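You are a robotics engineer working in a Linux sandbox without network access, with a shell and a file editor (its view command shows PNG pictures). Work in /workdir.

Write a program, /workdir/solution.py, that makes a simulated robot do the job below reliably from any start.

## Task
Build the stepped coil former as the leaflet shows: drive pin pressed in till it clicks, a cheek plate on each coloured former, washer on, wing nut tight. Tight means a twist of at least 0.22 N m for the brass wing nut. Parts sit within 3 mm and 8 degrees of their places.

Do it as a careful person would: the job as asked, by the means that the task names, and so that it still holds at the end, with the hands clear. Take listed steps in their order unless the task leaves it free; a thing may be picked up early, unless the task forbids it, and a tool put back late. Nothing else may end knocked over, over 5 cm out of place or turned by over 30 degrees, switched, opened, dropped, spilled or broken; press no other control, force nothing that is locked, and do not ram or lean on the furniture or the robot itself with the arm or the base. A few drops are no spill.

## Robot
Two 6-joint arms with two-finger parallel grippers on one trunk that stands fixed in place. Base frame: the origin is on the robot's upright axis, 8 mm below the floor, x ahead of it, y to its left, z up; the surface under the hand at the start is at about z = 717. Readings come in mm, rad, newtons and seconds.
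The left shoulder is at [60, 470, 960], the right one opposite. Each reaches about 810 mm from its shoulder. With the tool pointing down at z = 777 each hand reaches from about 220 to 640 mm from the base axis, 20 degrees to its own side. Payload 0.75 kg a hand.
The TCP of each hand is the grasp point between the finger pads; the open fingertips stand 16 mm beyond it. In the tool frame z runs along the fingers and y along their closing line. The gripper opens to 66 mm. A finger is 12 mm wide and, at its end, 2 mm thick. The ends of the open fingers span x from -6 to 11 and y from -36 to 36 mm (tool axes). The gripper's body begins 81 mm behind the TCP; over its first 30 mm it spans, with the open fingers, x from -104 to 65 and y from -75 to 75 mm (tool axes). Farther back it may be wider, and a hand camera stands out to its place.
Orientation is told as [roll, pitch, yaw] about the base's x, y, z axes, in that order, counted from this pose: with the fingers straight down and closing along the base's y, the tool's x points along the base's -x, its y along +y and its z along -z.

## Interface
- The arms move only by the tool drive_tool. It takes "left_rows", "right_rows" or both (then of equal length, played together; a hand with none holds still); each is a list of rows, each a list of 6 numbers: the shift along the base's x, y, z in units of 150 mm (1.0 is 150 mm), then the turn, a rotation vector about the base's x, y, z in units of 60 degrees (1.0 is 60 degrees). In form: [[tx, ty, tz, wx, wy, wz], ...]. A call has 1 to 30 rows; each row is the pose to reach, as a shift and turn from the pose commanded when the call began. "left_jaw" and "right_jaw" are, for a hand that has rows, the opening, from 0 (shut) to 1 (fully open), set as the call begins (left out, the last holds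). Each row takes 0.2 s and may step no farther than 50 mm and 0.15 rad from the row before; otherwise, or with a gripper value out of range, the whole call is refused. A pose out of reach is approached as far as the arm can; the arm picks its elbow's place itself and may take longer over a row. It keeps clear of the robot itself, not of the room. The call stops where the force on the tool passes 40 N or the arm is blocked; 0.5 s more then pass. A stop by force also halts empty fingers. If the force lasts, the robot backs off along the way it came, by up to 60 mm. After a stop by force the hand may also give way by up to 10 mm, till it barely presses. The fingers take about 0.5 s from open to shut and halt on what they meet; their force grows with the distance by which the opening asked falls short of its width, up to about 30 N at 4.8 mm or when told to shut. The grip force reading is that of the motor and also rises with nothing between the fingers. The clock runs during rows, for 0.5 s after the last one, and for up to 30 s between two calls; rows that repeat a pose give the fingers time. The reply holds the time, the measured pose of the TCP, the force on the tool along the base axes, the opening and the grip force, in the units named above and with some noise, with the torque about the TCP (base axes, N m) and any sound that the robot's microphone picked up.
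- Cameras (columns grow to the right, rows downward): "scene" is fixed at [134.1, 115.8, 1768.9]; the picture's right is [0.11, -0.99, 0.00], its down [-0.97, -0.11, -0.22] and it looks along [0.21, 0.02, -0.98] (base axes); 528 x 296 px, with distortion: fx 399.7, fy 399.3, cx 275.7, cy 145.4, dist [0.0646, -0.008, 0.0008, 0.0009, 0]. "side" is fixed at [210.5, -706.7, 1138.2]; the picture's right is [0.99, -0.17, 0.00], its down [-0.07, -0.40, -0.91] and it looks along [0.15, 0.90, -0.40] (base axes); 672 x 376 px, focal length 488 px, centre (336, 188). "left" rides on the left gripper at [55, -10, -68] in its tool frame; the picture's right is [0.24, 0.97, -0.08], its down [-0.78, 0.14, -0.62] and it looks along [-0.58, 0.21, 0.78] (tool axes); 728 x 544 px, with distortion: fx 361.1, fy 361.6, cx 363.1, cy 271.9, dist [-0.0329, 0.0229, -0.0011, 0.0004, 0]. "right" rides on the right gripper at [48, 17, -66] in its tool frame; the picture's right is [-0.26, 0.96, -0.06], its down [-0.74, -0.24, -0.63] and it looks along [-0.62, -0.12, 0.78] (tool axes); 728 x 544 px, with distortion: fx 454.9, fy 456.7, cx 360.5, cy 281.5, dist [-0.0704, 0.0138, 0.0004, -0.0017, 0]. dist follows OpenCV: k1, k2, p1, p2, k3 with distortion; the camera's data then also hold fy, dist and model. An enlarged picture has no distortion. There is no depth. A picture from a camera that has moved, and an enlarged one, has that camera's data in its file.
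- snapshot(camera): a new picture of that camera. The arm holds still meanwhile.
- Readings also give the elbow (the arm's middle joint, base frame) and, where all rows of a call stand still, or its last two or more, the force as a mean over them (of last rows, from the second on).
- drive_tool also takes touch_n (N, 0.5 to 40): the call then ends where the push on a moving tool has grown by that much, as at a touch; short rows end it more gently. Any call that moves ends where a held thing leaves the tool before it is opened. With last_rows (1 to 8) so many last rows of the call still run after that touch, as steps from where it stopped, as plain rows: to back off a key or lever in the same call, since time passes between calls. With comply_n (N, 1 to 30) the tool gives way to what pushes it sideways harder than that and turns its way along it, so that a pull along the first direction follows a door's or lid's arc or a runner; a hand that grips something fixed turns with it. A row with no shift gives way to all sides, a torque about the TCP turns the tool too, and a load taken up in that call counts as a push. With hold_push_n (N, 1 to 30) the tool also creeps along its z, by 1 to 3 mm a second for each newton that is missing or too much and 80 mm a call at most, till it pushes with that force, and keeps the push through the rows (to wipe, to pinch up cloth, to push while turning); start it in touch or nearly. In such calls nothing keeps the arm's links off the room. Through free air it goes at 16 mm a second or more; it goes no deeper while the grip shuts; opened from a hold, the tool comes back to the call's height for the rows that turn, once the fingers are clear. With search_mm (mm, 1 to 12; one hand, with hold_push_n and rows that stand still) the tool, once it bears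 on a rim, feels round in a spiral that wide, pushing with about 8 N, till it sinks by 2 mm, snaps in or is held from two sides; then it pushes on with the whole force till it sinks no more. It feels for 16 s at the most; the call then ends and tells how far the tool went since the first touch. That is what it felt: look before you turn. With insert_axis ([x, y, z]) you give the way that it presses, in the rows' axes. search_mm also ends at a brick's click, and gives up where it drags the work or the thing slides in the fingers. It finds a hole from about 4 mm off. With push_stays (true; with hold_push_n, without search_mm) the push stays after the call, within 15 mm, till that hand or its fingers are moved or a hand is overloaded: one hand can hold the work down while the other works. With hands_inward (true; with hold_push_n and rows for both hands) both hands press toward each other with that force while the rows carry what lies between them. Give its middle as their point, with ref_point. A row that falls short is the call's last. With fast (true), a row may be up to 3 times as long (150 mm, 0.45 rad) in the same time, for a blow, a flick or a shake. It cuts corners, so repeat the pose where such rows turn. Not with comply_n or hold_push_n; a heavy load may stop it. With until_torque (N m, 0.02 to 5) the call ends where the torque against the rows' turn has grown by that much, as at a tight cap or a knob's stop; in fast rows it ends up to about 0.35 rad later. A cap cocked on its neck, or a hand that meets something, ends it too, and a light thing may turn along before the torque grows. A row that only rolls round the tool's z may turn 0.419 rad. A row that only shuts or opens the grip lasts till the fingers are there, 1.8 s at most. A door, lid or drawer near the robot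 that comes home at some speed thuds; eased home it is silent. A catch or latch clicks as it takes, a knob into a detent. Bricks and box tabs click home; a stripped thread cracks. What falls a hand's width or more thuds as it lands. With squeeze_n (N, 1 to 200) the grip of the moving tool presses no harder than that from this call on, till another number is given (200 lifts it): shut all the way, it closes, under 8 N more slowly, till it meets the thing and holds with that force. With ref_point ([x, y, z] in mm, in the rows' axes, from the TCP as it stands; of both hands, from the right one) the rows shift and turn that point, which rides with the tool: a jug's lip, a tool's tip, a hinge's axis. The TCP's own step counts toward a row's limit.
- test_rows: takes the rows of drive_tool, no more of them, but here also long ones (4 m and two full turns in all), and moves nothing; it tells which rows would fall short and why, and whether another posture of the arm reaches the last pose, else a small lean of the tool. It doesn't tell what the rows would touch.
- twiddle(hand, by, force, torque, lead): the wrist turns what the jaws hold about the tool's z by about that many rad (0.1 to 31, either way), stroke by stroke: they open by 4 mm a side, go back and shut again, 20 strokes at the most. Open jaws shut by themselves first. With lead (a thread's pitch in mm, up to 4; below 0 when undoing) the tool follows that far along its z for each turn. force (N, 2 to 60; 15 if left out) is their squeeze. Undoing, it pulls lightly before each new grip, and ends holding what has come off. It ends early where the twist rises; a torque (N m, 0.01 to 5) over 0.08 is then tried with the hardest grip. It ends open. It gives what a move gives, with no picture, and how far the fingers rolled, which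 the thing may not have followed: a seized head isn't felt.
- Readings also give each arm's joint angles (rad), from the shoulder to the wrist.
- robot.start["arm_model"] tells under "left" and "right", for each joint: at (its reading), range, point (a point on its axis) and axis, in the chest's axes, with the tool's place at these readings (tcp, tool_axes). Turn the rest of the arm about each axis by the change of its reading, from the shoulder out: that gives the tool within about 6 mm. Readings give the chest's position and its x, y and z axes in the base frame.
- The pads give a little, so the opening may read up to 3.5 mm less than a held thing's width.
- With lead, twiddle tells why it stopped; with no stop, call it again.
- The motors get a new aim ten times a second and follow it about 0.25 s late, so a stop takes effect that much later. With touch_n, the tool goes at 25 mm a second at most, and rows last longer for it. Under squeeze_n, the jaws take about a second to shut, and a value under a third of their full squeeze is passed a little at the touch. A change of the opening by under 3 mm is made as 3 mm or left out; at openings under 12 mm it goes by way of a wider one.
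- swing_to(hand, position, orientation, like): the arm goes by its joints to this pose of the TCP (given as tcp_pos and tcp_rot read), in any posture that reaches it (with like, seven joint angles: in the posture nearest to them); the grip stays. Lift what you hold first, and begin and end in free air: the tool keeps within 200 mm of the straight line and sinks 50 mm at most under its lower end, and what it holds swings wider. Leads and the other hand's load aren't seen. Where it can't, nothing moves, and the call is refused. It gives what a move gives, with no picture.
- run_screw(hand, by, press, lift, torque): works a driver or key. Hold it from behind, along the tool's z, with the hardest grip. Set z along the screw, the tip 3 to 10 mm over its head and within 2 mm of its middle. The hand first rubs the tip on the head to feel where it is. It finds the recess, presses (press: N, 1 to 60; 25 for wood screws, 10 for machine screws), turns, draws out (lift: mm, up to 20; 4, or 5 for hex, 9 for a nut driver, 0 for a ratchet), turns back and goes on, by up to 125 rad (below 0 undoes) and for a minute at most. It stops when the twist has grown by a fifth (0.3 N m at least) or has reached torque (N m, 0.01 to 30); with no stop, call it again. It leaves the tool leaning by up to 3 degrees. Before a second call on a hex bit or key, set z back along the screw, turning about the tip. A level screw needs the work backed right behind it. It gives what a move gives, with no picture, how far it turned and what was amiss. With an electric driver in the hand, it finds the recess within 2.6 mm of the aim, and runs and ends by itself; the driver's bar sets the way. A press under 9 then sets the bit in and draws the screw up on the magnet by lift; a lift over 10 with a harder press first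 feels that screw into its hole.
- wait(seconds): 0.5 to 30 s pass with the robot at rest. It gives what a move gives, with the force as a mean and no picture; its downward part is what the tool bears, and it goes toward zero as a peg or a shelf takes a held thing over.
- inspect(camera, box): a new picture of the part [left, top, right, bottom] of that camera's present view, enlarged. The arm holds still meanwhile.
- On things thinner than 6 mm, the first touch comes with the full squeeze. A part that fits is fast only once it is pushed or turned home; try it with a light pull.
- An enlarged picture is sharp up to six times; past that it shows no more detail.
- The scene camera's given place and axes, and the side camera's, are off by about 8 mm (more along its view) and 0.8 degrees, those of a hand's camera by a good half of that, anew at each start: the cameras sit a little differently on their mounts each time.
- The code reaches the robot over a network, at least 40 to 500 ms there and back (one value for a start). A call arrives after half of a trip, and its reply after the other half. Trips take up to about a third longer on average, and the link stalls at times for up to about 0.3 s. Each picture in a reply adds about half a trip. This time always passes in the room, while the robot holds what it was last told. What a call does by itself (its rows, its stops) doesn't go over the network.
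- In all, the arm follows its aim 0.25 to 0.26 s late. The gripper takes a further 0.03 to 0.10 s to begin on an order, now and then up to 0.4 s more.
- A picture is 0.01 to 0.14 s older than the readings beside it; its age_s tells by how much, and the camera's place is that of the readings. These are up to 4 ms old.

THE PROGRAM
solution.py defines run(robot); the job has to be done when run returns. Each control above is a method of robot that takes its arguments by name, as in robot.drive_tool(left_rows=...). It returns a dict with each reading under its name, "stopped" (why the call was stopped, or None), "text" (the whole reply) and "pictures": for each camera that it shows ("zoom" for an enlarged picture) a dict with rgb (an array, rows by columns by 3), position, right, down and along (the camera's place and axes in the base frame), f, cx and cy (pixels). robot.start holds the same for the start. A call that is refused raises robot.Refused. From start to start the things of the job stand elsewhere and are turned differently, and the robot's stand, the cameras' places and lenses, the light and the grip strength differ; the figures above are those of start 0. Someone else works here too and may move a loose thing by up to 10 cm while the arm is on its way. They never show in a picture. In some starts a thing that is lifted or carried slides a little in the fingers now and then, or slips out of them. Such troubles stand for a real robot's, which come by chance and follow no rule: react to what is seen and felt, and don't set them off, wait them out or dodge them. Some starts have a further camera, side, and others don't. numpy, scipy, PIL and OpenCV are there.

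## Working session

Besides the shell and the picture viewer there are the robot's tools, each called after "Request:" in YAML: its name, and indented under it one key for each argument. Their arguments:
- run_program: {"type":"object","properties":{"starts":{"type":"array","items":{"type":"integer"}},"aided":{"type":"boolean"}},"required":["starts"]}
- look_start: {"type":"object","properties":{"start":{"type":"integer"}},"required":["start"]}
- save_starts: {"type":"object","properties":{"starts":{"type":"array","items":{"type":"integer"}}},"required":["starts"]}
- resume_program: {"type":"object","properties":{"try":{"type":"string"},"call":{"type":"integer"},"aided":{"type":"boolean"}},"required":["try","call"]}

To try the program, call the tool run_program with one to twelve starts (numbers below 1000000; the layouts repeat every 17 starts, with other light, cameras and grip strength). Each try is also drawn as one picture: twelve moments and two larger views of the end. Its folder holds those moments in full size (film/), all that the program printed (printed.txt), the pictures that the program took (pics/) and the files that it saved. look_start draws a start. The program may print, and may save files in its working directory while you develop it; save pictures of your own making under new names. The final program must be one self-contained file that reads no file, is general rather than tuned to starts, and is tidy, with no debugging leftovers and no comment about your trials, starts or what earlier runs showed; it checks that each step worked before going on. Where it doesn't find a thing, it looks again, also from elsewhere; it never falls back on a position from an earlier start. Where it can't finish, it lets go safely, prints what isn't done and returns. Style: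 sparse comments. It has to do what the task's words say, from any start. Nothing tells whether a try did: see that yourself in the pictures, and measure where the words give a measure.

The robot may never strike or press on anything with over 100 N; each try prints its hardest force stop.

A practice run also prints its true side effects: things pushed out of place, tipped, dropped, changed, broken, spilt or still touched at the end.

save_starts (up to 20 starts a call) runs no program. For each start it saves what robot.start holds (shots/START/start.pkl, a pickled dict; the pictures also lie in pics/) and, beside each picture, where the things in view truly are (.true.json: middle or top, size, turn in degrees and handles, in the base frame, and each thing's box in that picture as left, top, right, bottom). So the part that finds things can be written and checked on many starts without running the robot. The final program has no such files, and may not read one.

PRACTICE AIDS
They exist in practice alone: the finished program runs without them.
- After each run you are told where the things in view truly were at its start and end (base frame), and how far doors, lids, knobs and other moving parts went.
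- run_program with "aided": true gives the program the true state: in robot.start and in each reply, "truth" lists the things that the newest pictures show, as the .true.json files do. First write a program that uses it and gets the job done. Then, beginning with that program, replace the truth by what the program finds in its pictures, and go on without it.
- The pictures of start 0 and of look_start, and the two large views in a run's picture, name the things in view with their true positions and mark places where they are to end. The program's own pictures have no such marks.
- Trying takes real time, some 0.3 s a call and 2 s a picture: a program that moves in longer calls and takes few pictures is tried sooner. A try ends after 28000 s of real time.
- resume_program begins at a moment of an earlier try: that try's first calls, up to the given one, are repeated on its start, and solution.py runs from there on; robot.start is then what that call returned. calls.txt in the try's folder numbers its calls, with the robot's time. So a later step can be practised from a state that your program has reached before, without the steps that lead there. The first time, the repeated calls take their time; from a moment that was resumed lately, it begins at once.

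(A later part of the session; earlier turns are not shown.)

```bash
cd /workdir && cat src/p3.py src/p4.py
```

```text
# ---------------------------------------------------------------- arms

class Trouble(Exception):
    """A step did not work."""


class Missing(Trouble):
    """A thing was not found anywhere."""


JOINTS = [0, 1, 3, 4, 5, 6]
# How far the joints' zeros, the shoulder's pose and the tool's pose may be off.
ERROR_SPREAD = np.r_[0.04, 0.02, 0.02, 0.04, 0.04, 0.04, np.repeat([3, 0.01, 0.5, 0.01], 3)]
PLAY = np.array([5.3, 13, 6.7, 1.6, 1.7, 4.5]) / 1000
STIFFNESS = np.array([220, 220, 270, 120, 120, 60]) * 1000
SAG = np.array([0, 55, 13, 36, -21, 0]) / 1e6
ROW_UNITS = np.repeat([150, PI / 3], 3)


class Arm:
    """One arm. Poses are those of the true fingers; q holds the joint angles as read."""

    def __init__(self, robot, side):
        self.robot, self.side = robot, side
        model, chest = robot.start['arm_model'][side], np.array(robot.start['chest position'])
        self.zero, self.limits = np.array(model['at'])[JOINTS], np.array(model['range'])[JOINTS]
        self.points, self.axes = np.array(model['point'])[JOINTS] + chest, unit(np.array(model['axis'])[JOINTS])
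        self.flange = shift(*(model['tcp'] + chest))
        self.flange[:3, :3] = Rotation.from_matrix(np.transpose(model['tool_axes'])).as_matrix()
        self.shoulder = self.points[1]
        self.out = np.sign(self.shoulder[1])
        self.error = np.zeros(18)
        self.lead, self.moves_here, self.heard = np.zeros(6), 0, ''
        self.read(robot.start)
        self.lens = Picture(robot.start['pictures'][side])
        self.given_mount = self.mount = inv(self.forward(self.q)[0]) @ self.lens.cam
        self.load = self.held = None

    def read(self, reply):
        T = shift(*reply[self.side + '_tcp_pos'])
        T[:3, :3] = Rotation.from_euler('xyz', reply[self.side + '_tcp_rot']).as_matrix()
        self.q = self.solve(T @ DOWNWARD, np.array(reply[self.side + '_joint angles'])[JOINTS])[0]
        self.width, self.twist = reply[self.side + '_width'], reply[self.side + '_ft_torque'][2]
        self.force = np.array(reply[self.side + '_force'])  #DEV
        self.heard += str(reply.get('heard') or '')
        return reply

    def distance(self, T):
        return norm(T[:2, 3] - self.shoulder[:2])

    def forward(self, q):
        """Tool pose and Jacobian of the arm as it is drawn."""
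        T, axes, points = np.eye(4), [], []
        for axis, point, angle in zip(self.axes, self.points, q - self.zero):
            axes.append(T[:3, :3] @ axis)
            points.append(carry(T, point))
            joint = turn(*(axis * angle))
            joint[:3, 3] = point - joint[:3, :3] @ point
            T = T @ joint
        T = T @ self.flange
        return T, np.hstack([np.cross(axes, at(T) - points), axes]).T

    def solve(self, goal, q):
        for _ in range(30):
            T, J = self.forward(q)
            step = np.linalg.lstsq(J, gap6(goal, T), rcond=1e-7)[0]
            size = np.abs(step).max()
            q = q + step * min(1, 0.5 / (size + 1e-12))
            if size < 1e-5:
                return q, True
        return q, False

    def base(self):
        return shift(*self.shoulder) @ exp6(self.error[6:12]) @ shift(*-self.shoulder)

    def pose(self, q=None):
        q = self.q if q is None else q
        return self.base() @ self.forward(q + self.error[:6])[0] @ exp6(self.error[12:])

    def joints(self, goal, near=None):
        """Joint readings that put the fingers at goal, or None where they cannot get there."""
        goal = inv(self.base()) @ goal @ inv(exp6(self.error[12:]))
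        wrist = carry(goal @ inv(self.flange), self.points[4]) - self.shoulder
        if not 200 < norm(wrist) < 598:
            return None
        if near is None:
            near = np.array([0, 0.5, 1.3, 0, 1.2, 0])
            reach = at(self.forward(near)[0]) - self.shoulder
            near[0] = wrap(np.arctan2(wrist[1], wrist[0]) - np.arctan2(reach[1], reach[0])) * self.axes[0, 2]
            T, J = self.forward(near)
            near[5] = wrap(heading(goal) - heading(T)) * np.sign(J[5, 5])
        q, found = self.solve(goal, near + self.error[:6])
        q = q - self.error[:6]
        q[5] = wrap(q[5])
        free = np.all((q > self.limits[:, 0] + 0.05) & (q < self.limits[:, 1] - 0.05))
        return q if found and free and q[4] > 0.15 else None

    def strain(self, goal):
        """How awkward a pose is for the arm; infinite out of reach."""
        q = self.joints(goal)
        if q is None or abs(q[5]) > 2.8:
            return np.inf
        stretch = norm(carry(goal @ inv(self.flange), self.points[4]) - self.shoulder)
        spare = np.abs(self.limits - q[:, None])[:5].min()
        bent = 0.5 * abs(q[3]) + 3 * max(0.6 - q[4], 0) + 0.02 * q[5] ** 2
        return bent + max(stretch - 560, 0) ** 2 / 400 + 25 * max(0.15 - spare, 0)

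    def sensitivity(self, q, point):
        """How a thing seen at point shifts and turns with each of the arm's errors."""
        T, J = self.pose(q), self.forward(q + self.error[:6])[1]
        J = np.hstack([J, np.eye(6), np.kron(np.eye(2), T[:3, :3])])
        pivots = np.repeat([at(T), self.shoulder, at(T)], 6, 0)
        J[:3] += np.cross(J[3:].T, point - pivots).T
        return J

    def way(self, goal, step):
        """Joint readings along the straight line to goal, easing in and out."""
        end = self.joints(goal)
        if end is None:
            raise Trouble(f'the {self.side} hand cannot reach {at(goal).round()}')
        start, change = at(self.pose()), end - self.q
        swing = max(norm(self.forward(self.q + k * change)[1][3:] @ change) for k in (0, 0.5, 1))
        n = int(1.6 * max(norm(at(goal) - start) / step, swing / 0.11)) + 1
        path = []
        for part in (1 - np.cos(np.arange(1, n) * PI / n)) / 2:
            q = self.q + part * change
            T = self.pose(q)
            T[:3, 3] = start + part * (at(goal) - start)
            straight = self.joints(T, q)
            path.append(q if straight is None else straight)
        return path + [end]

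    def command(self, q):
        """The pose to ask for, so that the arm sags to these joint readings."""
        return self.forward(q + SAG * self.forward(q)[1][2])[0]

    def drive(self, path, pressing=False, **options):
        """Follows joint readings; each joint's command leads it by the play of its friction."""
        while path:
            part, path = path[:26], path[26:]
            before, start, rows = self.command(self.q + self.lead), self.q, []
            for k, q in enumerate(part):
                lead = PLAY * np.clip((q - (part[k - 2] if k > 1 else start)) / 4e-4, -1, 1)
                rows.append(gap6(self.command(q + lead), before))
            n = int(max(norm(rows[0][:3]) / 45, norm(rows[0][3:]) / 0.14)) + 1
            rows = [rows[0] * k / n for k in range(1, n)] + rows + rows[-1:]
            reply = self.send((rows / ROW_UNITS).tolist(), **options)
            self.lead = q + lead - self.q
            log('drive', side=self.side, q0=start, aim=q, lead=lead, q=self.q, n=len(rows), reply=reply)  #DEV
            fell_short = 'out of reach' in reply['text']
            if reply['stopped'] or fell_short:
                self.lead = np.zeros(6)
            if self.load and (self.width < 1.5 or 'left the tool' in (reply['stopped'] or '')):
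                raise Trouble(f'the {NAMES[self.unload().kind]} slipped out of the fingers')
            if fell_short and norm(at(self.pose(q)) - at(self.pose())) > 15:
                raise Trouble(f'the {self.side} hand cannot get to {at(self.pose(q)).round()}')
            if reply['stopped']:
                break
            if not pressing and not fell_short:
                self.moves_here = 1 if norm(q - start) > 0.15 else min(self.moves_here + 1, 3)
                self.lead += (lead - self.lead) / self.moves_here
        return reply

    def send(self, rows, opening=None, **options):
        options[self.side + '_rows'] = rows
        if opening is not None:
            options[self.side + '_jaw'] = float(np.clip(opening / OPEN, 0, 1))
        return self.read(self.robot.drive_tool(**options))

    def unload(self):
        thing, self.load = self.load, None
        thing.pose = self.pose() @ self.held
        return thing

    def jaws(self, opening, **options):
        if self.send([[0.0] * 6] * 3, opening, **options)['stopped']:
            self.lead = np.zeros(6)

    def move(self, goal, step=33, **options):
        reply = self.drive(self.way(goal, step), **options)
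        if reply['stopped'] and not options.get('pressing'):
            raise Trouble(f"the {self.side} arm was stopped: {reply['stopped']}")
        return reply

    def settle(self, goal, tolerance=0.6, tries=6, point=(0, 0, TIP)):
        """Moves until a point of the hand rests where goal puts it; its height matters less."""
        for _ in range(tries):
            miss = carry(goal, point) - carry(self.pose(), point)
            note('   settle', miss)  #DEV
            if norm(miss * [1, 1, 0.4]) < tolerance:
                break
            self.move(goal, 12)

    def wrist(self, q=None):
        """How far the upright hand is rolled, clockwise from above."""
        return -np.sign(self.forward(self.q)[1][5, 5]) * (self.q if q is None else q)[5]

    def roll(self, goal, **options):
        change = np.r_[np.zeros(5), np.sign(self.forward(self.q)[1][5, 5]) * (self.wrist() - goal)]
        parts = np.linspace(0, 1, int(abs(change[5]) / 0.25) + 2)
        return self.drive([self.q + part * change for part in parts], fast=True, **options)

    def windup(self, force):
        """How far each joint gives while the hand pushes straight down."""
        return -self.forward(self.q)[1][2] * force / STIFFNESS

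    def press(self, goal, force, then=(), **options):
        """Pushes straight down at goal, and keeps the push through any further poses."""
        path, windup = self.way(goal, 3), self.windup(force)
        wound = np.clip(self.lead - np.clip(self.lead, -PLAY, PLAY), *np.sort([0 * windup, 0.7 * windup], 0))
        more = [self.joints(T, path[-1]) for T in then]
        parts = np.linspace(0, 1, len(path) + 3)[1:]
        path = [q + wound + part * (windup - wound) for q, part in zip(path + 2 * path[-1:], parts)]
        return self.drive(path + [q + windup for q in more if q is not None], pressing=True, **options)

    def pulled_in(self, T):
        """The first pose from T toward the shoulder that the hand can reach."""
        inward = unit((self.shoulder - at(T)) * [1, 1, 0])
        poses = (shift(*distance * inward) @ T for distance in range(0, 200, 8))
        return next((pose for pose in poses if self.joints(pose) is not None), T)

    def travel(self, goal, height, **options):
        """Goes up to a height, across and down again."""
        here = self.pose()
        if here[2, 3] < height - 8:
            self.move(self.pulled_in(shift(z=height - here[2, 3]) @ here))
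        self.move(self.pulled_in(shift(z=max(height - goal[2, 3], 0)) @ goal), **options)
        if goal[2, 3] < height - 1:
            self.move(goal)

    def clear_of_robot(self, q, margin=10):
        """Whether the robot itself is out of the way of these joint readings."""
        before, goal = self.forward(self.q + self.lead)[0], self.forward(q)[0]
        stops = [self.forward(self.q + part * (q - self.q))[0] for part in (0.25, 0.5, 0.75, 1)]
        stops = [shift(z=max(before[2, 3] - T[2, 3], 0) * (1 - k / 4)) @ T for k, T in enumerate(stops)]
        rows = np.array([gap6(T, before) for T in stops + [goal, shift(-margin, 0, -0.8 * margin) @ goal]])
        for last, row in zip(rows[:, 3:], rows[1:, 3:]):
            if norm(row - last) > PI:
                row -= 2 * PI * unit(row)
        text = self.robot.test_rows(**{self.side + '_rows': (rows / ROW_UNITS).tolist()})['text']
        if 'fall short' in text: note('REFUSED', at(goal), text[text.index('fall short'):][:150])  #DEV
        return 'fall short' not in text

    def look(self, point=None):
        """A picture of the whole view, or an enlarged one of what is round a point."""
        size = np.array(self.lens.clear.shape[::-1])
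        box = np.r_[0, 0, size]
        if point is not None:
            middle = self.lens.pixels(carry(inv(self.pose() @ self.mount), point))
            box = box / 3 + np.tile(np.clip(middle - size / 6, 0, size * 2 / 3), 2)
        pic = Picture(self.robot.inspect(camera=self.side, box=box.astype(int).tolist())['pictures']['zoom'])
        pic.arm, pic.q = self, self.solve(pic.cam @ inv(self.given_mount), self.q)[0]
        pic.cam = self.pose(pic.q) @ self.mount
        return pic

    def cover_fingers(self, pic):
        for side in (1, -1):
            corners = np.vstack([finger_corners(self.width, side, h) for h in range(0, 100, 10)])
            pic.cover(carry(inv(self.mount) if pic.arm is self else inv(pic.cam) @ self.pose(), corners))

    def find_mount(self, pics):
        """Places the camera against the open fingers, which stand still in the mean picture."""
        mean = copy(pics[0])
        mean.light = np.mean([pic.light for pic in pics], 0)
        mean.cam = self.given_mount
        model, slack = fingers(self.width), (10, 10, 10, 0.01, 0.01, 0.01)
        offsets = product(range(-12, 13, 6), range(-12, 13, 6), range(-20, 21, 10))
        fits = [fit([mean], model, shift(*mean.cam[:3, :3] @ offset), slack, 7) for offset in offsets]
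        best = fit([mean], model, shift(*at(max(fits, key=lambda f: f.quality).pose)), slack, 4)
        if best.quality < 0.6:
            raise Trouble(f'the {self.side} camera does not show its fingers')
        self.mount = inv(best.pose) @ self.given_mount


Sighting = namedtuple('Sighting', 'pic mark seen info')


def calibrate(arms, sightings, scale):
    """Finds the arms' errors and the things' scale at which all sightings of each thing agree."""
    def placed(o):
        T = o.seen.copy()
        T[:3, 3] *= scale
        return o.pic.arm.pose(o.pic.q) @ o.pic.arm.mount @ T

    marks = {o.mark: level(placed(o)) for o in sightings}
    first = 18 * len(arms) + 1
    column = {mark: first + 6 * k for k, mark in enumerate(marks)}
    floor = np.diag([0.15] * 3 + [0.0005] * 3) ** 2
    for tolerance in (400, 100, 30, 10, 5, 3, 3, 3):
        stiffness = np.r_[np.tile(ERROR_SPREAD, len(arms)) ** -2, 0.04 ** -2, np.full(6 * len(marks), 1e-6)]
        strain = np.r_[np.concatenate([arm.error for arm in arms]), scale - 0.97, np.zeros(6 * len(marks))]
        for mark, T in marks.items():
            tilt = log6(inv(level(T)) @ T)[3:5]
            k = column[mark] + 3
            strain[k:k + 2], stiffness[k:k + 2] = tilt, 1e6 / (1 + (norm(tilt) * 1e3 / tolerance) ** 2) ** 2
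        H, pull = np.diag(stiffness), -stiffness * strain
        for o in sightings:
            arm, T = o.pic.arm, placed(o)
            mark, own = marks[o.mark], np.kron(np.eye(2), T[:3, :3].T)
            J = np.zeros((6, len(pull)))
< truncated lines 303-419 >
...WARD @ shift(*-spot)
            if 200 < T[0, 3] < max(place[0] + 40, 480) and arm.joints(T) is not None:
                return T
        return None

    def middle_of(self, pic):
        ray = pic.cam[:3, :3] @ [0, -0.25 if pic.arm else 0, 1]
        return (at(pic.cam) + ray * (self.table - pic.cam[2, 3]) / ray[2])[:2]

    def right_colour(self, kind, pic, T):
        """Whether a plate seen at T has its own colour; their outlines differ little."""
        if kind not in FORMERS + ('cheek',):
            return True
        uv = pic.pixels(carry(inv(pic.cam) @ T, self.hull(kind) * [0.72, 0.72, 0]))
        if not pic.shows(uv).any():
            return False
        rgb = np.median(pic.sample(uv[None, pic.shows(uv)], pic.rgb), 1, keepdims=True)
        hue, saturation, _ = cv2.cvtColor(rgb / 255, cv2.COLOR_RGB2HSV)[0, 0]
        colour = 'white' if saturation < 0.28 else min(HUES, key=lambda name: abs(wrap(hue - HUES[name], 360)))
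        return colour in ('red', 'yellow') if kind == 'cheek' else colour == kind

    def landmarks_in(self, pic):
        found, middle = [], self.middle_of(pic)
        for kinds, count, period in ((FORMERS, 2, PI), (['cheek'], 5, PI), (['mandrel'], 1, 2 * PI)):
            models = [self.shape(kind) for kind in kinds]
            top = self.table + READY[kinds[0]] * self.scale
            for kind, model, poses in zip(kinds, models, scan(pic, models, [*middle, top], 220, 2.5, count, period)):
                found += [(kind, fit([pic], model, T, FREE, 6)) for T in poses]
        kept = []
        for kind, f in sorted(found, key=lambda item: -item[1].quality):
            alone = all(apart(f.pose, g.pose) > 20 for _, g in kept)
            if alone and f.quality > 0.8 and f.shown > 0.7 and self.right_colour(kind, pic, f.pose):
                kept.append((kind, f))
        return kept

    def sighting(self, pic, thing, f):
        seen = inv(pic.cam) @ f.pose
        seen[:3, 3] /= self.scale
        return Sighting(pic, thing, seen, f.info)

    def adjust(self, pics, sightings):
        self.scale, marks = calibrate(self.arms, sightings, self.scale)
        note('cal', len(sightings), self.scale)  #DEV
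        for thing, T in marks.items():
            thing.pose = T
        self.table = np.median([T[2, 3] - READY[thing.kind] * self.scale for thing, T in marks.items()])
        for pic in pics:
            pic.cam = pic.arm.pose(pic.q) @ pic.arm.mount

    def survey(self):
        """Looks over the bench from many sides, calibrates both arms and lists the things."""
        pics, sightings = [], []
        for arm in self.arms:
            far = 430 if arm.out > 0 else -270
            ys = np.linspace(far, 70, 4)
            views = [(350, ys[0], 0, 290, 0), (350, ys[1], -0.9, 260, 0.2), (380, ys[2], -1.9, 280, -0.1),
                     (330, ys[1], -2.5, 230, 0), (330, ys[2], -0.6, 230, -0.2), (380, ys[3], 0, 280, 0),
                     (380, ys[2], 0.7, 260, 0.2), (380, ys[0], 1.5, 270, -0.2), (340, ys[1], 2.4, 280, 0.1),
                     (350, ys[3], 1.0, 260, 0)]
            own = []
            for x, y, *how in views:
                T = self.viewpoint(arm, np.array([x, y]), *how)
                if T is not None:
                    self.go(arm, T, opening=OPEN)
                    own.append(arm.look())
            arm.find_mount(own)
            for pic in own:
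                arm.cover_fingers(pic)
                pic.cam = arm.pose(pic.q) @ arm.mount
                pics.append(pic)
                found = self.landmarks_in(pic)
                for kind, f in found:
                    known = [thing for thing in self.every(kind) if apart(thing.pose, f.pose) < 35]
                    if not known:
                        self.things.append(Thing(kind, f.pose))
                    sightings.append(self.sighting(pic, (known or self.things)[-1], f))
                if found:
                    self.adjust(pics, sightings)
        sightings = []
        for pic, thing in product(pics, self.things):
            f = fit([pic], self.shape(thing.kind), thing.pose, FREE, 1.5)
            if f.quality > 0.8 and f.shown > 0.7:
                sightings.append(self.sighting(pic, thing, f))
        if min(sum(o.pic.arm is arm for o in sightings) for arm in self.arms) < 8:
            raise Trouble('too few parts are in view')
        self.adjust(pics, sightings)
        counts, self.things = Counter(o.mark for o in reversed(sightings)), []
        for thing, count in counts.items():
            mistaken = any(n > count and apart(other.pose, thing.pose) < 20 for other, n in counts.items())
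            if not mistaken and thing.pose[2, 3] > self.table and len(self.every(thing.kind)) < STOCK[thing.kind]:
                self.things.append(thing)
        self.list_the_rest(pics)
        for pic in pics: show('survey', pic, [(self.shape(t.kind), t.pose) for t in self.things] + [(Shape(outline(*b[1:], 1, 0), []), b.pose) for b in self.boards])  #DEV
        note('table', self.table, [(t.kind, at(t.pose).round().tolist(), t.known) for t in self.things], [np.r_[at(b.pose), b[1:]] for b in self.boards])  #DEV

    def list_the_rest(self, pics):
        """Adds the boards, the small things and whatever the survey has not shown yet."""
        for group, others in ((FORMERS, ('mandrel', 'block', 'nut', 'pin')), (('cheek',), ('washer',))):
            seen = [at(thing.pose) for thing in self.things if thing.kind in group]
            if not seen:
                raise Trouble('a board of parts is not in view')
            middle = shift(*np.mean(seen, 0))
            self.boards.append(self.board(pics, middle))
            arm = min(self.arms, key=lambda arm: arm.distance(middle))
            for kind in others + group:
                while len(self.every(kind)) < STOCK[kind]:
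                    thing = Thing(kind, middle, known=False)
                    self.things.append(thing)
                    f = self.spot(thing, [pic for pic in pics if pic.arm is arm])
                    if self.convincing(thing, f):
                        thing.seen_as(f)

    def board(self, pics, middle):
        """The wooden board round middle, told from the table by its warmer colour."""
        span, top = np.arange(-280, 280, 2.0), self.table + BOARD * self.scale
        grid = np.dstack(np.meshgrid(span + middle[0, 3], span + middle[1, 3], top))
        warmth, voters = np.zeros((2, *grid.shape[:2]))
        for pic in pics:
            uv = pic.pixels(carry(inv(pic.cam), grid))
            red, _, blue = np.moveaxis(pic.sample(uv, pic.rgb), 2, 0)
            warmth += pic.shows(uv) * (red - blue) / (red + blue + 10)
            voters += pic.shows(uv)
        warmth /= np.maximum(voters, 1)
        near = norm(grid - at(middle), axis=2) < 90
        wood = warmth > (np.median(warmth[near]) + np.percentile(warmth[voters > 0], 40)) / 2
        for thing in self.things:
            if thing.kind in FORMERS:
                wood &= outside(carry(inv(thing.pose), grid), *SIZES[thing.kind][:3]) > 5
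        labels = cv2.connectedComponents(cv2.morphologyEx(np.uint8(wood), cv2.MORPH_OPEN, np.ones((7, 7))))[1]
        points = grid[np.isin(labels, labels[near]) & (labels > 0)]
        if not len(points):
            raise Trouble('a board of parts is not in view')
        centre, size, degrees = cv2.minAreaRect(np.float32(points[:, :2]))
        return Board(shift(*centre, top) @ turn(z=np.radians(degrees)), *size)

    def guesses(self, kind, pic):
        """Poses at which a thing might lie in a picture: on a board, on the table or on the post."""
        tops = {READY[kind], SIZES[kind][3] + BOARD}
        areas = [([*self.middle_of(pic), self.table + top * self.scale], 200) for top in tops]
        if self.stack and kind != 'mandrel':
            areas += [(carry(self.mandrel.pose, z * UP), 50) for z in (self.seat(kind)[2, 3], POST_TOP * self.scale)]
        step, period = 1.25 if SIZES[kind][0] < 55 else 2.5, 2 * PI if kind in ('mandrel', 'lying nut') else PI
        poses = [T for area in areas for T in scan(pic, [self.shape(kind)], *area, step, STOCK[kind] + 1, period)[0]]
        tilts = product((0, 0.2, -0.2), (0.27, -0.27)) if kind == 'lying nut' else [(0, 0)]
        return [T @ turn(*tilt) for tilt, T in product(tilts, poses)]

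    def clicked(self):
        return any(sound in arm.heard for arm in self.arms for sound in ('snap', 'click'))

    def pin_in_hole(self, pics):
        """The best fit of the pin as it stands, and may lean, in the mandrel."""
        length = (PIN_TOP + 8) * self.scale
        model = Shape(self.shape('pin').lines + np.r_[length * UP, np.zeros(7)], [])
        pivot = self.mandrel.pose @ self.seat('pin') @ shift(z=4 * (not self.clicked()) - length)
        best = max((fit(pics, model, pivot @ turn(*tilt), (0.3, 0.3, 1, 0.05, 0.05, 0.001), 2)
                    for tilt in product(np.arange(-3, 4) * 0.025, repeat=2)), key=lambda f: f.quality)
        return best._replace(pose=best.pose @ shift(z=length))

    def standing_pins(self, pics):
        middle = [*np.mean([self.middle_of(pic) for pic in pics], 0), self.table + READY['pin'] * self.scale]
        poses = scan_upright(pics, 3 * self.scale, 94 * self.scale, middle, 330, 10)
        return [fit(pics, self.shape('pin'), T, FLAT, 2) for T in poses if apart(T, self.mandrel.pose) > 40]

    def lying_pins(self, pics):
        radius, length, fits = 3 * self.scale, 94 * self.scale, []
        for pic in pics:
            streaks = scan_lying(pic, radius, length, [*self.middle_of(pic), self.table], 200)
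            for T, (height, slant) in product(streaks, [(3, 0), *product((11, 20, 30), (0, 0.25, -0.25))]):
                lift = (at(pic.cam) - at(T)) * height / (pic.cam - T)[2, 3]
                f = fit(pics, self.shape('lying pin'), shift(*lift) @ T @ turn(y=slant), (9, 9, 9, 0.001, 0.2, 0.2), 6)
                for x in sorted(range(-20, 21, 2), key=abs) if f.quality > 0.35 else ():
                    pose = f.pose @ shift(x)
                    likeness = gleam(pics, at(pose @ shift(length / 2)), at(pose @ shift(-length / 2)), radius)
                    fits.append(f._replace(pose=pose, quality=(f.quality + likeness) / 2, form='lying pin'))
        return fits

    def resting(self, form, pics):
        model, fits = self.shape(form), []
        for pic in pics:
            for T in self.guesses(form, pic):
                alone = fit([pic], model, T, FREE, 4)
                if alone.quality > 0.45 and self.right_colour(form, pic, alone.pose):
                    starts = (T, FLAT), (level(alone.pose), FLAT), (alone.pose, FREE)
                    fits += [fit(pics, model, *start, 2)._replace(form=form) for start in starts]
        return fits

    def spot(self, thing, pics, place=None):
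        """The best fit of a thing to all the pictures together, which may be those of one place."""
        kind = thing.kind
        if kind == 'pin':
            fits = self.standing_pins(pics) + [self.pin_in_hole(pics)]
            fits = [f for f in fits if place is None or apart(f.pose, place) < 130] + self.lying_pins(pics)
        else:
            fits = self.resting(kind, pics)
        if kind == 'nut':
            fits += self.resting('lying nut', pics)
        fits = [f for f in fits if f.shown > 0.7 and f.pose[2, 3] > self.table - 4
                and self.near_boards(f.pose, kind) and self.vacant(thing, f.pose)]
        best = max(fits, key=lambda f: f.quality - 0.03 * (lean(f.pose) > 0.01), default=Fit(thing.pose, 0, 0, None))
        note('spot', best.form or kind, at(best.pose), sorted([round(float(f.quality), 2) for f in fits])[::-1][:6])  #DEV
        show('spot ' + kind, pics[-1], [(self.shape(best.form or kind), best.pose)])  #DEV
        return best

    def convincing(self, thing, f):
        """Whether a fit leaves no doubt; bare metal and things on the post show fewer of their edges."""
        if thing.kind in ('pin', 'mandrel'):
            return f.quality > 0.6
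        return f.quality > (0.65 if apart(f.pose, self.mandrel.pose) < 5 else 0.75)

    def near_boards(self, T, kind):
        return min(board.distance(T) for board in self.boards) < (230 if kind == 'mandrel' else 140)

    def vacant(self, thing, T):
        """Whether no other thing is known to be at T."""
        others = [other for other in self.things if other.known and other is not thing]
        if thing.kind == 'pin':
            return True
        if self.mandrel in others and apart(T, self.mandrel.pose) < 30:
            return (inv(self.mandrel.pose @ self.seat(thing.kind)) @ T)[2, 3] > -2.5
        return all(norm(at(T) - at(other.pose)) > 10 for other in others)

    def look_around(self, place, distance=290, **how):
        """Pictures of a place from up to three sides."""
        arm, pics = min(self.arms, key=lambda arm: arm.distance(place) + 150 * bool(arm.load)), []
        distance += 60 * bool(arm.load)
        views = [self.viewpoint(arm, at(place), roll, distance, **how) for roll in (0, 0.8, -0.8, 1.6, -1.6, 2.3, -2.3)]
        views = [T for T in views if T is not None][:3]
        for T in sorted(views, key=lambda T: arm.joints(T)[5], reverse=bool(arm.q[5] > 0)):
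            self.go(arm, T, opening=None if arm.load else OPEN)
            pics.append(self.cover_load(self.look(arm)))
        return pics

    def search(self, thing, place):
        """The best fit of a thing round a place; what may be the pin is looked at from the sides as well."""
        pics = self.look_around(place)
        f = self.spot(thing, pics, place) if len(pics) > 1 else Fit(thing.pose, 0, 0, None)
        if thing.kind == 'pin' and f.quality > 0.45:
            f = self.spot(thing, pics[:1] + self.look_around(f.pose, 270, tilts=(-0.1, -0.35)), f.pose)
        return f

    def find(self, thing):
        """Looks for a thing where it was last, then around there, then all over the bench."""
        last, fits = shift(*np.clip(at(thing.pose)[:2], [220, -450], [520, 600])), []
        places = [shift(x, y) for x, y in product((220, 340, 460), range(-450, 650, 150))]
        places = [place for place in places if self.near_boards(place, thing.kind)]
        for place in [last] + sorted(places, key=lambda place: abs(apart(place, last) - 90)):
            fits.append(self.search(thing, place))
            alike = [f for f in fits if f.quality > 0.5 and norm(at(f.pose) - at(fits[-1].pose)) < 8]
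            if self.convincing(thing, fits[-1]) or (thing.kind == 'pin' and len(alike) > 2):
                note('FOUND', alike[-1].form, at(alike[-1].pose), lean(alike[-1].pose), alike[-1].quality)  #DEV
                return thing.seen_as(alike[-1])
        best = max(fits, key=lambda f: f.quality)
        if best.quality < 0.55:
            raise Missing(f'the {NAMES[thing.kind]} is nowhere to be seen')
        note('FOUND at last', best.form, at(best.pose), lean(best.pose), best.quality)  #DEV
        return thing.seen_as(best)
```

```bash
cd /workdir && sed -n 296,317p src/p3.py && sed -n 1,112p src/p4.py
```

```text
            k = column[mark] + 3
            strain[k:k + 2], stiffness[k:k + 2] = tilt, 1e6 / (1 + (norm(tilt) * 1e3 / tolerance) ** 2) ** 2
        H, pull = np.diag(stiffness), -stiffness * strain
        for o in sightings:
            arm, T = o.pic.arm, placed(o)
            mark, own = marks[o.mark], np.kron(np.eye(2), T[:3, :3].T)
            J = np.zeros((6, len(pull)))
            k = 18 * arms.index(arm)
            J[:, k:k + 18] = arm.sensitivity(o.pic.q, at(T))
            J[:3, first - 1] = T[:3, :3] @ o.seen[:3, :3].T @ at(o.seen)
            J[:, column[o.mark]:column[o.mark] + 6] = -np.kron(np.eye(2), mark[:3, :3])
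            J, miss = own @ J, own @ gap6(T, facing_like(mark, T))
            weight = inv(inv(o.info) + floor)
            weight = weight / (1 + miss @ weight @ miss / tolerance ** 2)
            H += J.T @ weight @ J
            pull -= J.T @ weight @ miss
        step = np.linalg.solve(H, pull)
        for k, arm in enumerate(arms):
            arm.error = arm.error + step[18 * k:18 * k + 18]
        scale += step[first - 1]
        marks = {mark: T @ exp6(step[column[mark]:column[mark] + 6]) for mark, T in marks.items()}
    return round(scale, 4), marks


# ---------------------------------------------------------------- the bench

STOCK = {**dict.fromkeys(SIZES, 1), 'cheek': len(FORMERS)}
# Nominal height of each thing's top over the table while it lies ready on its board.
READY = {**dict.fromkeys(FORMERS, 20), 'cheek': 22, 'washer': 21, 'nut': 20, 'lying nut': 7, 'block': 30,
         'mandrel': 30, 'pin': 102}
BOARD = 8.0


class Board(namedtuple('Board', 'pose length width')):
    def rim(self):
        return carry(self.pose, outline(self.length, self.width, 1, 0)[:, :3])

    def distance(self, T):
        return outside(at(inv(self.pose) @ T), self.length, self.width, 1)


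class Thing:
    """A part; its form is its kind, unless it has fallen over."""

    def __init__(self, kind, pose, known=True):
        self.kind, self.form, self.pose, self.known = kind, kind, pose, known
        self.misses = Counter()

    def seen_as(self, f):
        self.form, self.pose, self.known = f.form or self.kind, f.pose, True

    def grip_frame(self):
        return level(self.pose) if self.form == 'lying nut' else self.pose


class Bench:
    """Knows where things are, and looks for them."""

    def __init__(self, robot):
        self.robot = robot
        self.arms = [Arm(robot, 'left'), Arm(robot, 'right')]
        self.scale, self.table = 0.97, 712.0
        self.things, self.boards, self.stack = [], [], ()

    def shape(self, kind):
        return shape(kind, self.scale, self.stack if kind == 'mandrel' else ())

    def every(self, kind):
        return [thing for thing in self.things if thing.kind == kind]

    @property
    def mandrel(self):
        return self.every('mandrel')[0]

    def seat(self, kind):
        """Where the next thing belongs, in the mandrel's frame."""
        if kind == 'pin':
            return shift(PIN_X * self.scale, 0, PIN_TOP * self.scale)
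        return shift(z=self.scale * sum(SIZES[k][3] for k in self.stack[1:] + (kind,)))

    def other(self, arm):
        return self.arms[arm is self.arms[0]]

    def cruise(self, arm):
        """The height at which the hand and its load pass over the post."""
        hang = TIP + (78 if arm.load and arm.load.form == 'pin' else 8)
        return self.table + (READY['mandrel'] + POST_TOP) * self.scale + hang + 18

    def park(self, arm):
        place = shift(arm.shoulder[0] + 250, arm.shoulder[1] + 20 * arm.out, self.table + 270) @ DOWNWARD
        if norm(at(place) - at(arm.pose())) > 40:
            arm.travel(place, self.cruise(arm))

    def make_way(self, arm, goal):
        other = self.other(arm)
        if min(apart(other.pose(), T) for T in (goal, arm.pose())) < 380 or other.pose()[1, 3] * other.out < 150:
            self.park(other)

    def go(self, arm, goal, **options):
        self.make_way(arm, goal)
        arm.travel(goal, self.cruise(arm), **options)

    def look(self, arm):
        pic = arm.look()
        arm.cover_fingers(pic)
        return pic

    def hull(self, kind):
        length, width, r, height = np.array(SIZES[kind]) * self.scale
        return np.vstack([outline(length, width, 0.99 * r, z)[:, :3] for z in (0, -height)])

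    def cover_load(self, pic):
        arm = pic.arm
        if arm.load:
            pic.cover(carry(inv(arm.mount) @ arm.held, self.hull(arm.load.form)))
        return pic

    def viewpoint(self, arm, place, roll, distance=270, sway=0.0, tilts=(0.3, 0.1, -0.1, -0.35)):
        """A pose from which the hand's camera looks down on a place, as steeply as the arm allows."""
        spot = at(arm.mount) + distance * unit([-0.42, -arm.mount[1, 3] / 83, 1])
        yaw = np.arctan2(place[1] - arm.shoulder[1], place[0] - arm.shoulder[0]) + roll
        for tilt, short in product(tilts, (0, 0.12)):
            x, y = place[:2] + short * (arm.shoulder[:2] - place[:2])
            T = shift(x, y, self.table + 20) @ turn(z=yaw) @ turn(sway, tilt) @ DOWNWARD @ shift(*-spot)
            if 200 < T[0, 3] < max(place[0] + 40, 480) and arm.joints(T) is not None:
                return T
        return None

    def middle_of(self, pic):
        ray = pic.cam[:3, :3] @ [0, -0.25 if pic.arm else 0, 1]
        return (at(pic.cam) + ray * (self.table - pic.cam[2, 3]) / ray[2])[:2]

    def right_colour(self, kind, pic, T):
        """Whether a plate seen at T has its own colour; their outlines differ little."""
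```

```bash
cd /workdir && cat src/p5.py
```

```text
# ---------------------------------------------------------------- handling

Plan = namedtuple('Plan', 'cost arm tilt spin grip width opening')
# Nominal width between the fingers, depth of the fingertips under the top, depth of the contact.
GRIPS = {**{kind: (SIZES[kind][1], 9.5, 5) for kind in FORMERS}, 'cheek': (56, 9, 2), 'washer': (30, 7, 1.5),
         'nut': (20, 11, 10), 'wings': (49.4, 6, -2.9), 'lying nut': (48.8, 8.5, 1), 'pin': (6, 14, 7),
         'lying pin': (6, 5, 0), 'mandrel': (10, 18, 9)}
TILTS = [0, 0.25, -0.25, 0.5, -0.5]
STEEP = 0.66
BY_END = (-0.5, -37)
COMFORT = 552


def hand_clearance(T, width, opening, obstacles):
    """Distance of obstacles from the hand at T while its fingers close from opening to width."""
    x, y, z = carry(inv(T), obstacles).T
    y, height = np.abs(y), TIP - z
    finger = [np.maximum(-1.6 - 0.347 * height - x, x - 8.44 - 0.202 * height),
              np.maximum(width / 2 - y, y - opening / 2 - 1.68 - 0.435 * height), -height]
    camera = [np.abs(x - 50) - 25, y - 40, 65 - height]
    rails = [np.abs(x) - 45, y - 75, 97 - height]
    bracket = [np.abs(x + 20) - 85, y - 35, 97 - height]
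    gaps = np.array([finger, camera, rails, bracket])
    return np.min(norm(np.maximum(gaps, 0), axis=1) + np.minimum(gaps.max(1), 0))


def hover(T, height):
    """The hand's pose over T; where it leans so that its camera would look too far, it also draws back."""
    back = max(height - 26, 0) * np.clip(-2 * T[2, 0], 0, 1)
    return shift(z=height - 0.9 * back) @ T @ shift(z=-back)


def between_pads(held):
    """A held rod's pose, laid into the plane halfway between the flat pads."""
    y, z = unit(held[:3, 1] * [0, 1, 0]), unit(held[:3, 2] * [1, 0, 1])
    T = shift(held[0, 3], 0, held[2, 3])
    T[:3, :3] = np.c_[np.cross(y, z), y, z]
    return T


class Handler(Bench):
    """Picks things up and carries them."""

    def obstacles(self, but):
        points = [[0, 0, 0]]
        for thing in self.things:
            if thing.known and thing is not but and all(thing is not arm.load for arm in self.arms):
                own = self.shape(thing.form).lines[:, :3]
                if thing.form in ('pin', 'mandrel'):
                    tall = own[own[:, 2] > (-60 if thing.kind == 'pin' else 20)]
                    own = np.vstack([own] + [tall + [x, y, 6] for x, y in product((-9, 9), repeat=2)])
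                points.append(carry(thing.pose, own))
        return np.vstack(points)

    def floor(self, T):
        """The height of the board or table under a place."""
        return self.table + any(board.distance(T) < 0 for board in self.boards) * BOARD * self.scale

    def grip(self, kind, tilt=0.0, slide=0.0, room=np.inf):
        """The hand's pose in the frame of a thing that it holds across its y, or of the nut held by its wings."""
        _, depth, contact = np.array(GRIPS[kind]) * self.scale
        beyond = (min(depth, room) - contact - 6 * abs(np.sin(tilt))) / np.cos(tilt)
        top = self.seat('mandrel')[2, 3] if kind == 'mandrel' else 0
        across = turn(z=PI / 2 * (kind == 'wings'))
        return shift(slide, 0, top - contact) @ across @ turn(y=tilt) @ DOWNWARD @ shift(-PAD_X, 0, beyond - TIP)

    def spins(self, kind):
        count = 16 if kind in ('pin', 'washer', 'mandrel') else 2
        return [turn(z=2 * PI * k / count) for k in range(count)]

    def near_post(self, T, width):
        """The price of how close the hand at T comes to the post."""
        axis = carry(self.mandrel.pose, np.outer(np.linspace(0, POST_TOP * self.scale - 3, 40), UP))
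        return max(7.5 - hand_clearance(T, width, width + 3, axis), 0) ** 2 / 2

    def across_rails(self, T):
        """The price of pinching the rails under the washer, which run along the row of the boards."""
        row = unit(at(self.boards[0].pose) - at(self.boards[1].pose))
        return 4 * max(0.85 - (T[:3, 1] @ row) ** 2, 0)

    def strain(self, arm, T, rise):
        return max(arm.strain(T), arm.strain(shift(z=max(rise, 0)) @ T))

    def best_spin(self, arm, kind, grip):
        """The turn of a held thing on the mandrel that suits the arm best, with its strain."""
        seat, choices = self.mandrel.pose @ self.seat(kind) @ shift(z=4 * (kind == 'pin')), []
        rise = 45 if kind == 'pin' else POST_TOP * self.scale + 35 - self.seat(kind)[2, 3]
        for spin in self.spins('washer' if kind == 'nut' else kind):
            T = seat @ spin @ grip
            cost = self.strain(arm, T, rise) + self.near_post(T, GRIPS[kind][0] - 1)
            choices.append((cost + (kind == 'pin' and spin[0, 0] > 0), spin, T))
        for cost, spin, T in sorted(choices, key=lambda choice: choice[0]):
            if cost < np.inf and (lean(T) < 0.9 or self.free_way(arm, T)):
                return cost, spin
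        return np.inf, None

    def free_way(self, arm, T, margin=10):
        self.make_way(arm, T)
        return arm.clear_of_robot(arm.joints(T), margin)

    def plans(self, thing, onward, hold=None, ways=None):
        """Plans to take a thing at these tilts and slides; onward(arm, grip) prices what is to follow."""
        hold, obstacles, plans = hold or thing.form, self.obstacles(thing), []
        width = GRIPS[hold][0] * self.scale
        lower_edge = thing.pose[2, 3] - abs(thing.grip_frame()[2, 1]) * width / 2
        room = max(lower_edge - self.floor(thing.pose), SIZES[thing.form][3] * self.scale) + 1
        tilts = TILTS + ([0.63, -0.63, 0.78, -0.78] if hold in ('pin', 'mandrel') else [STEEP])
        ways = ways or product(tilts, (0, 10, -10) if hold in FORMERS else [0])
        for arm, (tilt, slide) in product([arm for arm in self.arms if not arm.load], ways):
            grip = self.grip(hold, tilt, slide, room)
            price = 4 * abs(tilt) + 2 * (tilt == STEEP) + abs(slide) / 12 + thing.misses[arm, tilt] + onward(arm, grip)
            for spin in self.spins(hold) if price < np.inf else ():
                T = thing.grip_frame() @ spin @ grip
                cost = price + arm.strain(T)
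                if cost < np.inf:
                    cost = max(cost, price + self.strain(arm, hover(T, 70), self.cruise(arm) - T[2, 3] - 65))
                    cost += (hold == 'washer') * self.across_rails(T)
                for spare in (14, 10, 7) if cost < np.inf else ():
                    opening = min(width + spare, OPEN)
                    crowding = max(3.5 - hand_clearance(T, width, opening, obstacles), 0)
                    plans.append(Plan(cost + crowding / 2 + 5 / spare, arm, tilt, spin, grip, width, opening))
        return plans

    def choose(self, thing, plans, margin=10):
        """The best plan that keeps the arm that far from the robot's body."""
        refused = []
        for plan in sorted(plans, key=lambda plan: plan.cost):
            T = thing.grip_frame() @ plan.spin @ plan.grip
            if plan.cost < 14 and not any(arm is plan.arm and np.allclose(T, other) for arm, other in refused):
                if self.free_way(plan.arm, T, margin):
                    note('plan', thing.form, plan.cost, plan.arm.side, 'tilt', -np.arcsin(plan.grip[0, 2]), plan.opening, len(refused), margin)  #DEV
                    return plan
                refused.append((plan.arm, T))
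        return None

    def refresh(self, thing, pics, least=0.55):
        """Updates the pose of a thing that the pictures should show about where it was."""
        model, slack = self.shape(thing.form), (3, 3, 1.5, *[0.002 if lean(thing.pose) < 0.03 else 0.03] * 2, 0.1)
        f = fit(pics, model, thing.pose, slack, 2.5)
        if f.quality < 0.8:
            f = max(f, fit(pics, model, thing.pose, slack, 7), key=lambda f: f.quality)
        note('refresh', thing.kind, f.quality, f.shown, gap6(f.pose, thing.pose) * [1, 1, 1, 57, 57, 57])  #DEV
        show(f'{thing.kind} {f.quality:.2f}', pics[-1], [(model, f.pose)])  #DEV
        if f.quality < least:
            raise Trouble(f'the {NAMES[thing.kind]} is not where it was')
        thing.pose = f.pose

    def grasp(self, thing, plan):
        def above(height):
            return hover(thing.grip_frame() @ plan.spin @ plan.grip, height)

        arm, kind, pics = plan.arm, thing.kind, []
        self.go(arm, above(70), opening=OPEN)
        for height in (70, 26):
            arm.settle(above(height), 4, 1)
            pics.append(self.look(arm))
            self.refresh(thing, pics, 0.45 if kind == 'pin' else 0.55)
        thing.misses[arm, plan.tilt] += 1
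        arm.jaws(plan.opening)
        arm.settle(above(18 if kind in ('pin', 'nut') else 15), 1.0, 3)
        if hand_clearance(above(0), plan.width, plan.opening, self.obstacles(thing)) < 3:
            arm.move(above(9), 4)
            note('crowded', gap6(arm.pose(), above(9))[:3], arm.force)  #DEV
            if gap6(arm.pose(), above(9))[2] > 7:
                raise Trouble(f'the fingers do not get down to the {NAMES[kind]}')
        arm.move(above(0), 6)
        note('at grip', gap6(arm.pose(), above(0))[:3])  #DEV
        if gap6(arm.pose(), above(0))[2] < 3.5:
            arm.settle(above(0), 1.2, 2)
        else:
            arm.press(arm.pose(), 2)  # The fingertips rest on what is under the thing.
        arm.jaws(0, squeeze_n=8 if kind == 'nut' else 200)
        note('width', arm.width, plan.width)  #DEV
        if abs(arm.width + 1 - plan.width) > 2:
            arm.press(shift(z=0.5) @ arm.pose(), 0)
            arm.jaws(0)
        if abs(arm.width + 1 - plan.width) > 3:
            raise Trouble(f'the fingers did not get the {NAMES[kind]}')
        thing.misses[arm, plan.tilt] -= 1

    def take(self, thing, plan):
        self.grasp(thing, plan)
        arm, thing.pose = plan.arm, thing.pose @ plan.spin
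        arm.load, arm.held = thing, inv(arm.pose()) @ thing.pose
        arm.held[1, 3] = 0
        arm.move(shift(z=35) @ arm.pose(), 12)
        too_near = BODY_FRONT + 15 + SIZES[thing.form][0] / 2 - thing.pose[0, 3]
        if too_near > 0:
            arm.move(shift(too_near) @ arm.pose(), 12)

    def check_load(self, arm, more=(), sunk=0.0):
        """Measures how the load sits in the fingers, but for the pin's reach, which is left to touch."""
        pic, kind = self.look(arm), arm.load.form
        hand, best, least_shown = arm.pose(pic.q), None, 0
        if kind == 'pin':
            model, slack = self.shape('held pin'), (1.5, 0.05, 2 if more else 0.05, 0.0005, 0.05, 0.001)
            depths, swing, least_shown = ((0, 4, -4), 50, 0.47) if more else ([0], 28, 0.3)
            slides = product((0, 4, -4), depths, np.radians(range(-swing, swing + 1, 2)))
            if not more and visible(pic, model, inv(arm.mount) @ arm.held)[1] < least_shown:
                return self.cover_load(pic)
        else:
            model, slack = self.shape(kind), (3, 1, 3, 0.02, 0.1, 0.05)
            slides = product((0, 4, -4, 9, -9), (0, 4, -4), np.radians([0, 8, -8, 17, -17, 28, -28]))
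        for x, z, tilt in sorted(slides, key=lambda slide: norm(np.array(slide) / [4, 4, 0.17])):
            slid = shift(PAD_X + x, 0, TIP - 4 + z) @ turn(y=tilt) @ shift(-PAD_X, 0, 4 - TIP)
            f = fit([pic, *more], model, hand @ slid @ arm.held @ shift(z=sunk), slack, 2.5)
            f = f._replace(quality=f.quality * (f.shown >= least_shown))
            if best is None or f.quality > best.quality + 0.04:
                best = f
            if best.quality > (0.9 if abs(tilt) < 0.55 else 0.6):
                break
        note('held', kind, best.quality, best.shown, log6(inv(hand @ arm.held) @ best.pose) * [1, 1, 1, 57, 57, 57], 'w', arm.width)  #DEV
        for p in (pic, *more): show(f'held {best.quality:.2f}', p, [(model, best.pose)])  #DEV
        if kind == 'pin' and not more and best.quality < 0.55:
            return self.cover_load(pic)
        if best.quality < 0.45:
            raise Trouble(f'the {NAMES[arm.load.kind]} sits askew in the fingers')
        held = inv(hand) @ best.pose
        arm.held = between_pads(held @ shift(z=(inv(held) @ arm.held)[2, 3])) if kind == 'pin' else held
        return self.cover_load(pic)

    def let_go(self, arm, rise):
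        arm.jaws(arm.width + (8 if arm.unload().kind == 'pin' else 14))
        arm.move(shift(z=rise) @ arm.pose(), 10)

    def clutter(self, but):
        """Points of the other things and of the boards' edges."""
        return np.vstack([self.obstacles(but)[::3]] + [board.rim() for board in self.boards])

    def over_table(self, T, margin):
        """Whether a place lies that far behind the line of the boards' near corners."""
        corners = [min(board.rim(), key=lambda p: p[0]) for board in self.boards]
        xs, ys, _ = np.transpose(sorted(corners, key=lambda p: p[1]))
        return T[0, 3] > np.interp(T[1, 3], ys, xs) + margin

    def free_place(self, arm, taker):
        """A level resting pose for the load, clear of all else and handy for the arm that takes it next."""
        length, width, r, height = np.array(SIZES[arm.load.form]) * self.scale
        clutter, here, places = self.clutter(arm.load), arm.pose(), []
        for x, y in product(range(245, 480, 12), range(-300, 420, 12)):
            spot = shift(x, y, self.floor(shift(x, y)) + height)
            cost = sum(max(a.distance(spot) - COMFORT, 0) for a in (arm, taker)) / 20 + apart(spot, here) / 1000
            if cost > 6 or self.boards[1].distance(spot) < 0 or not self.over_table(spot, 40):
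                continue
            for yaw in np.arange(12) * PI / 6:
                T = spot @ turn(z=yaw)
                room = outside(carry(inv(T), clutter), length, width + 14, r).min()
                if room > 3:
                    places.append((cost + max(14 - room, 0) / 4 + max(270 - x, 0) / 60 + max(340 - x, 0) / 400, T))
        obstacles = self.obstacles(arm.load)
        for _, T in sorted(places, key=lambda place: place[0]):
            hand = T @ inv(arm.held)
            if (self.strain(arm, hand, self.cruise(arm) - hand[2, 3]) < 2.5
                    and hand_clearance(hand, arm.width, arm.width + 14, obstacles) > 0
                    and self.handy(taker, arm.load, T)
                    and arm.clear_of_robot(arm.joints(hand))):
                note('place', _, at(T), heading(T))  #DEV
                return T
        raise Trouble(f'there is no room to set the {NAMES[arm.load.kind]} down')

    def handy(self, arm, thing, T):
        """Whether the arm could easily take a thing that lies at T."""
        if thing.form == 'lying pin':
            hands = [T @ spin @ self.grip(thing.form, *BY_END) for spin in self.spins(thing.form)]
            return any(self.strain(arm, hand, 150) < 1.5 and carry(hand, -150 * UP)[0] > BODY_FRONT + 70
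                       and hand_clearance(hand, 6, 20, self.obstacles(thing)) > 3 for hand in hands)
        grips = (spin @ self.grip(thing.form, tilt) for tilt in (0, -0.25, -0.5) for spin in self.spins(thing.form))
        return thing is arm.load or any(self.strain(arm, T @ grip, 150) < 1.5 for grip in grips)

    def put_down(self, arm, taker, sweep=0.0):
        """Sets the load down in a free place, coming in from sweep along the load's y."""
        place = self.free_place(arm, taker)
        self.go(arm, place @ shift(0, sweep, 25) @ inv(arm.held))
        if not sweep:
            with suppress(Trouble):
                self.check_load(arm)
        arm.settle(arm.pulled_in(place @ shift(0, sweep, 9) @ inv(arm.held)), 1, 2)
        arm.move(arm.pulled_in(place @ shift(z=-1.5) @ inv(arm.held)), 3, pressing=True)
        note('put', gap6(arm.pose() @ arm.held, place)[:3], arm.force, arm.width)  #DEV
        if sweep: show('put', self.look(arm), [(self.shape('nut'), arm.pose() @ arm.held)])  #DEV
        self.let_go(arm, 30)

    def outlook(self, arm, aim, pic):
        """A pose beside aim from which the camera sees the mandrel past the load."""
        model, choices = self.shape('mandrel'), []
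        mouth = self.scale * np.array([0, 0, POST_TOP] if self.stack else [PIN_X, 0, 0])
        key = Shape(model.lines[norm(model.lines[:, :3] - mouth, axis=1) < 6], model.solids)
        for distance, angle in product((0.1, 20, 35, 50, 65, 80), np.arange(12) * PI / 6):
            T = shift(distance * np.cos(angle), distance * np.sin(angle)) @ aim
            C = inv(T @ arm.mount) @ self.mandrel.pose
            seen = visible(pic, model, C)[1] + 0.5 * visible(pic, key, C)[1]
            cost = distance / 150 - seen + self.strain(arm, T, self.cruise(arm) - T[2, 3]) / 10
            way = np.linspace(at(T @ arm.held), at(aim @ arm.held), 30) - at(self.mandrel.pose)
            choices.append((cost + 9 * (not self.stack and norm(way[:, :2], axis=1).min() < 15), T))
        return min(choices, key=lambda choice: choice[0])[1]
```

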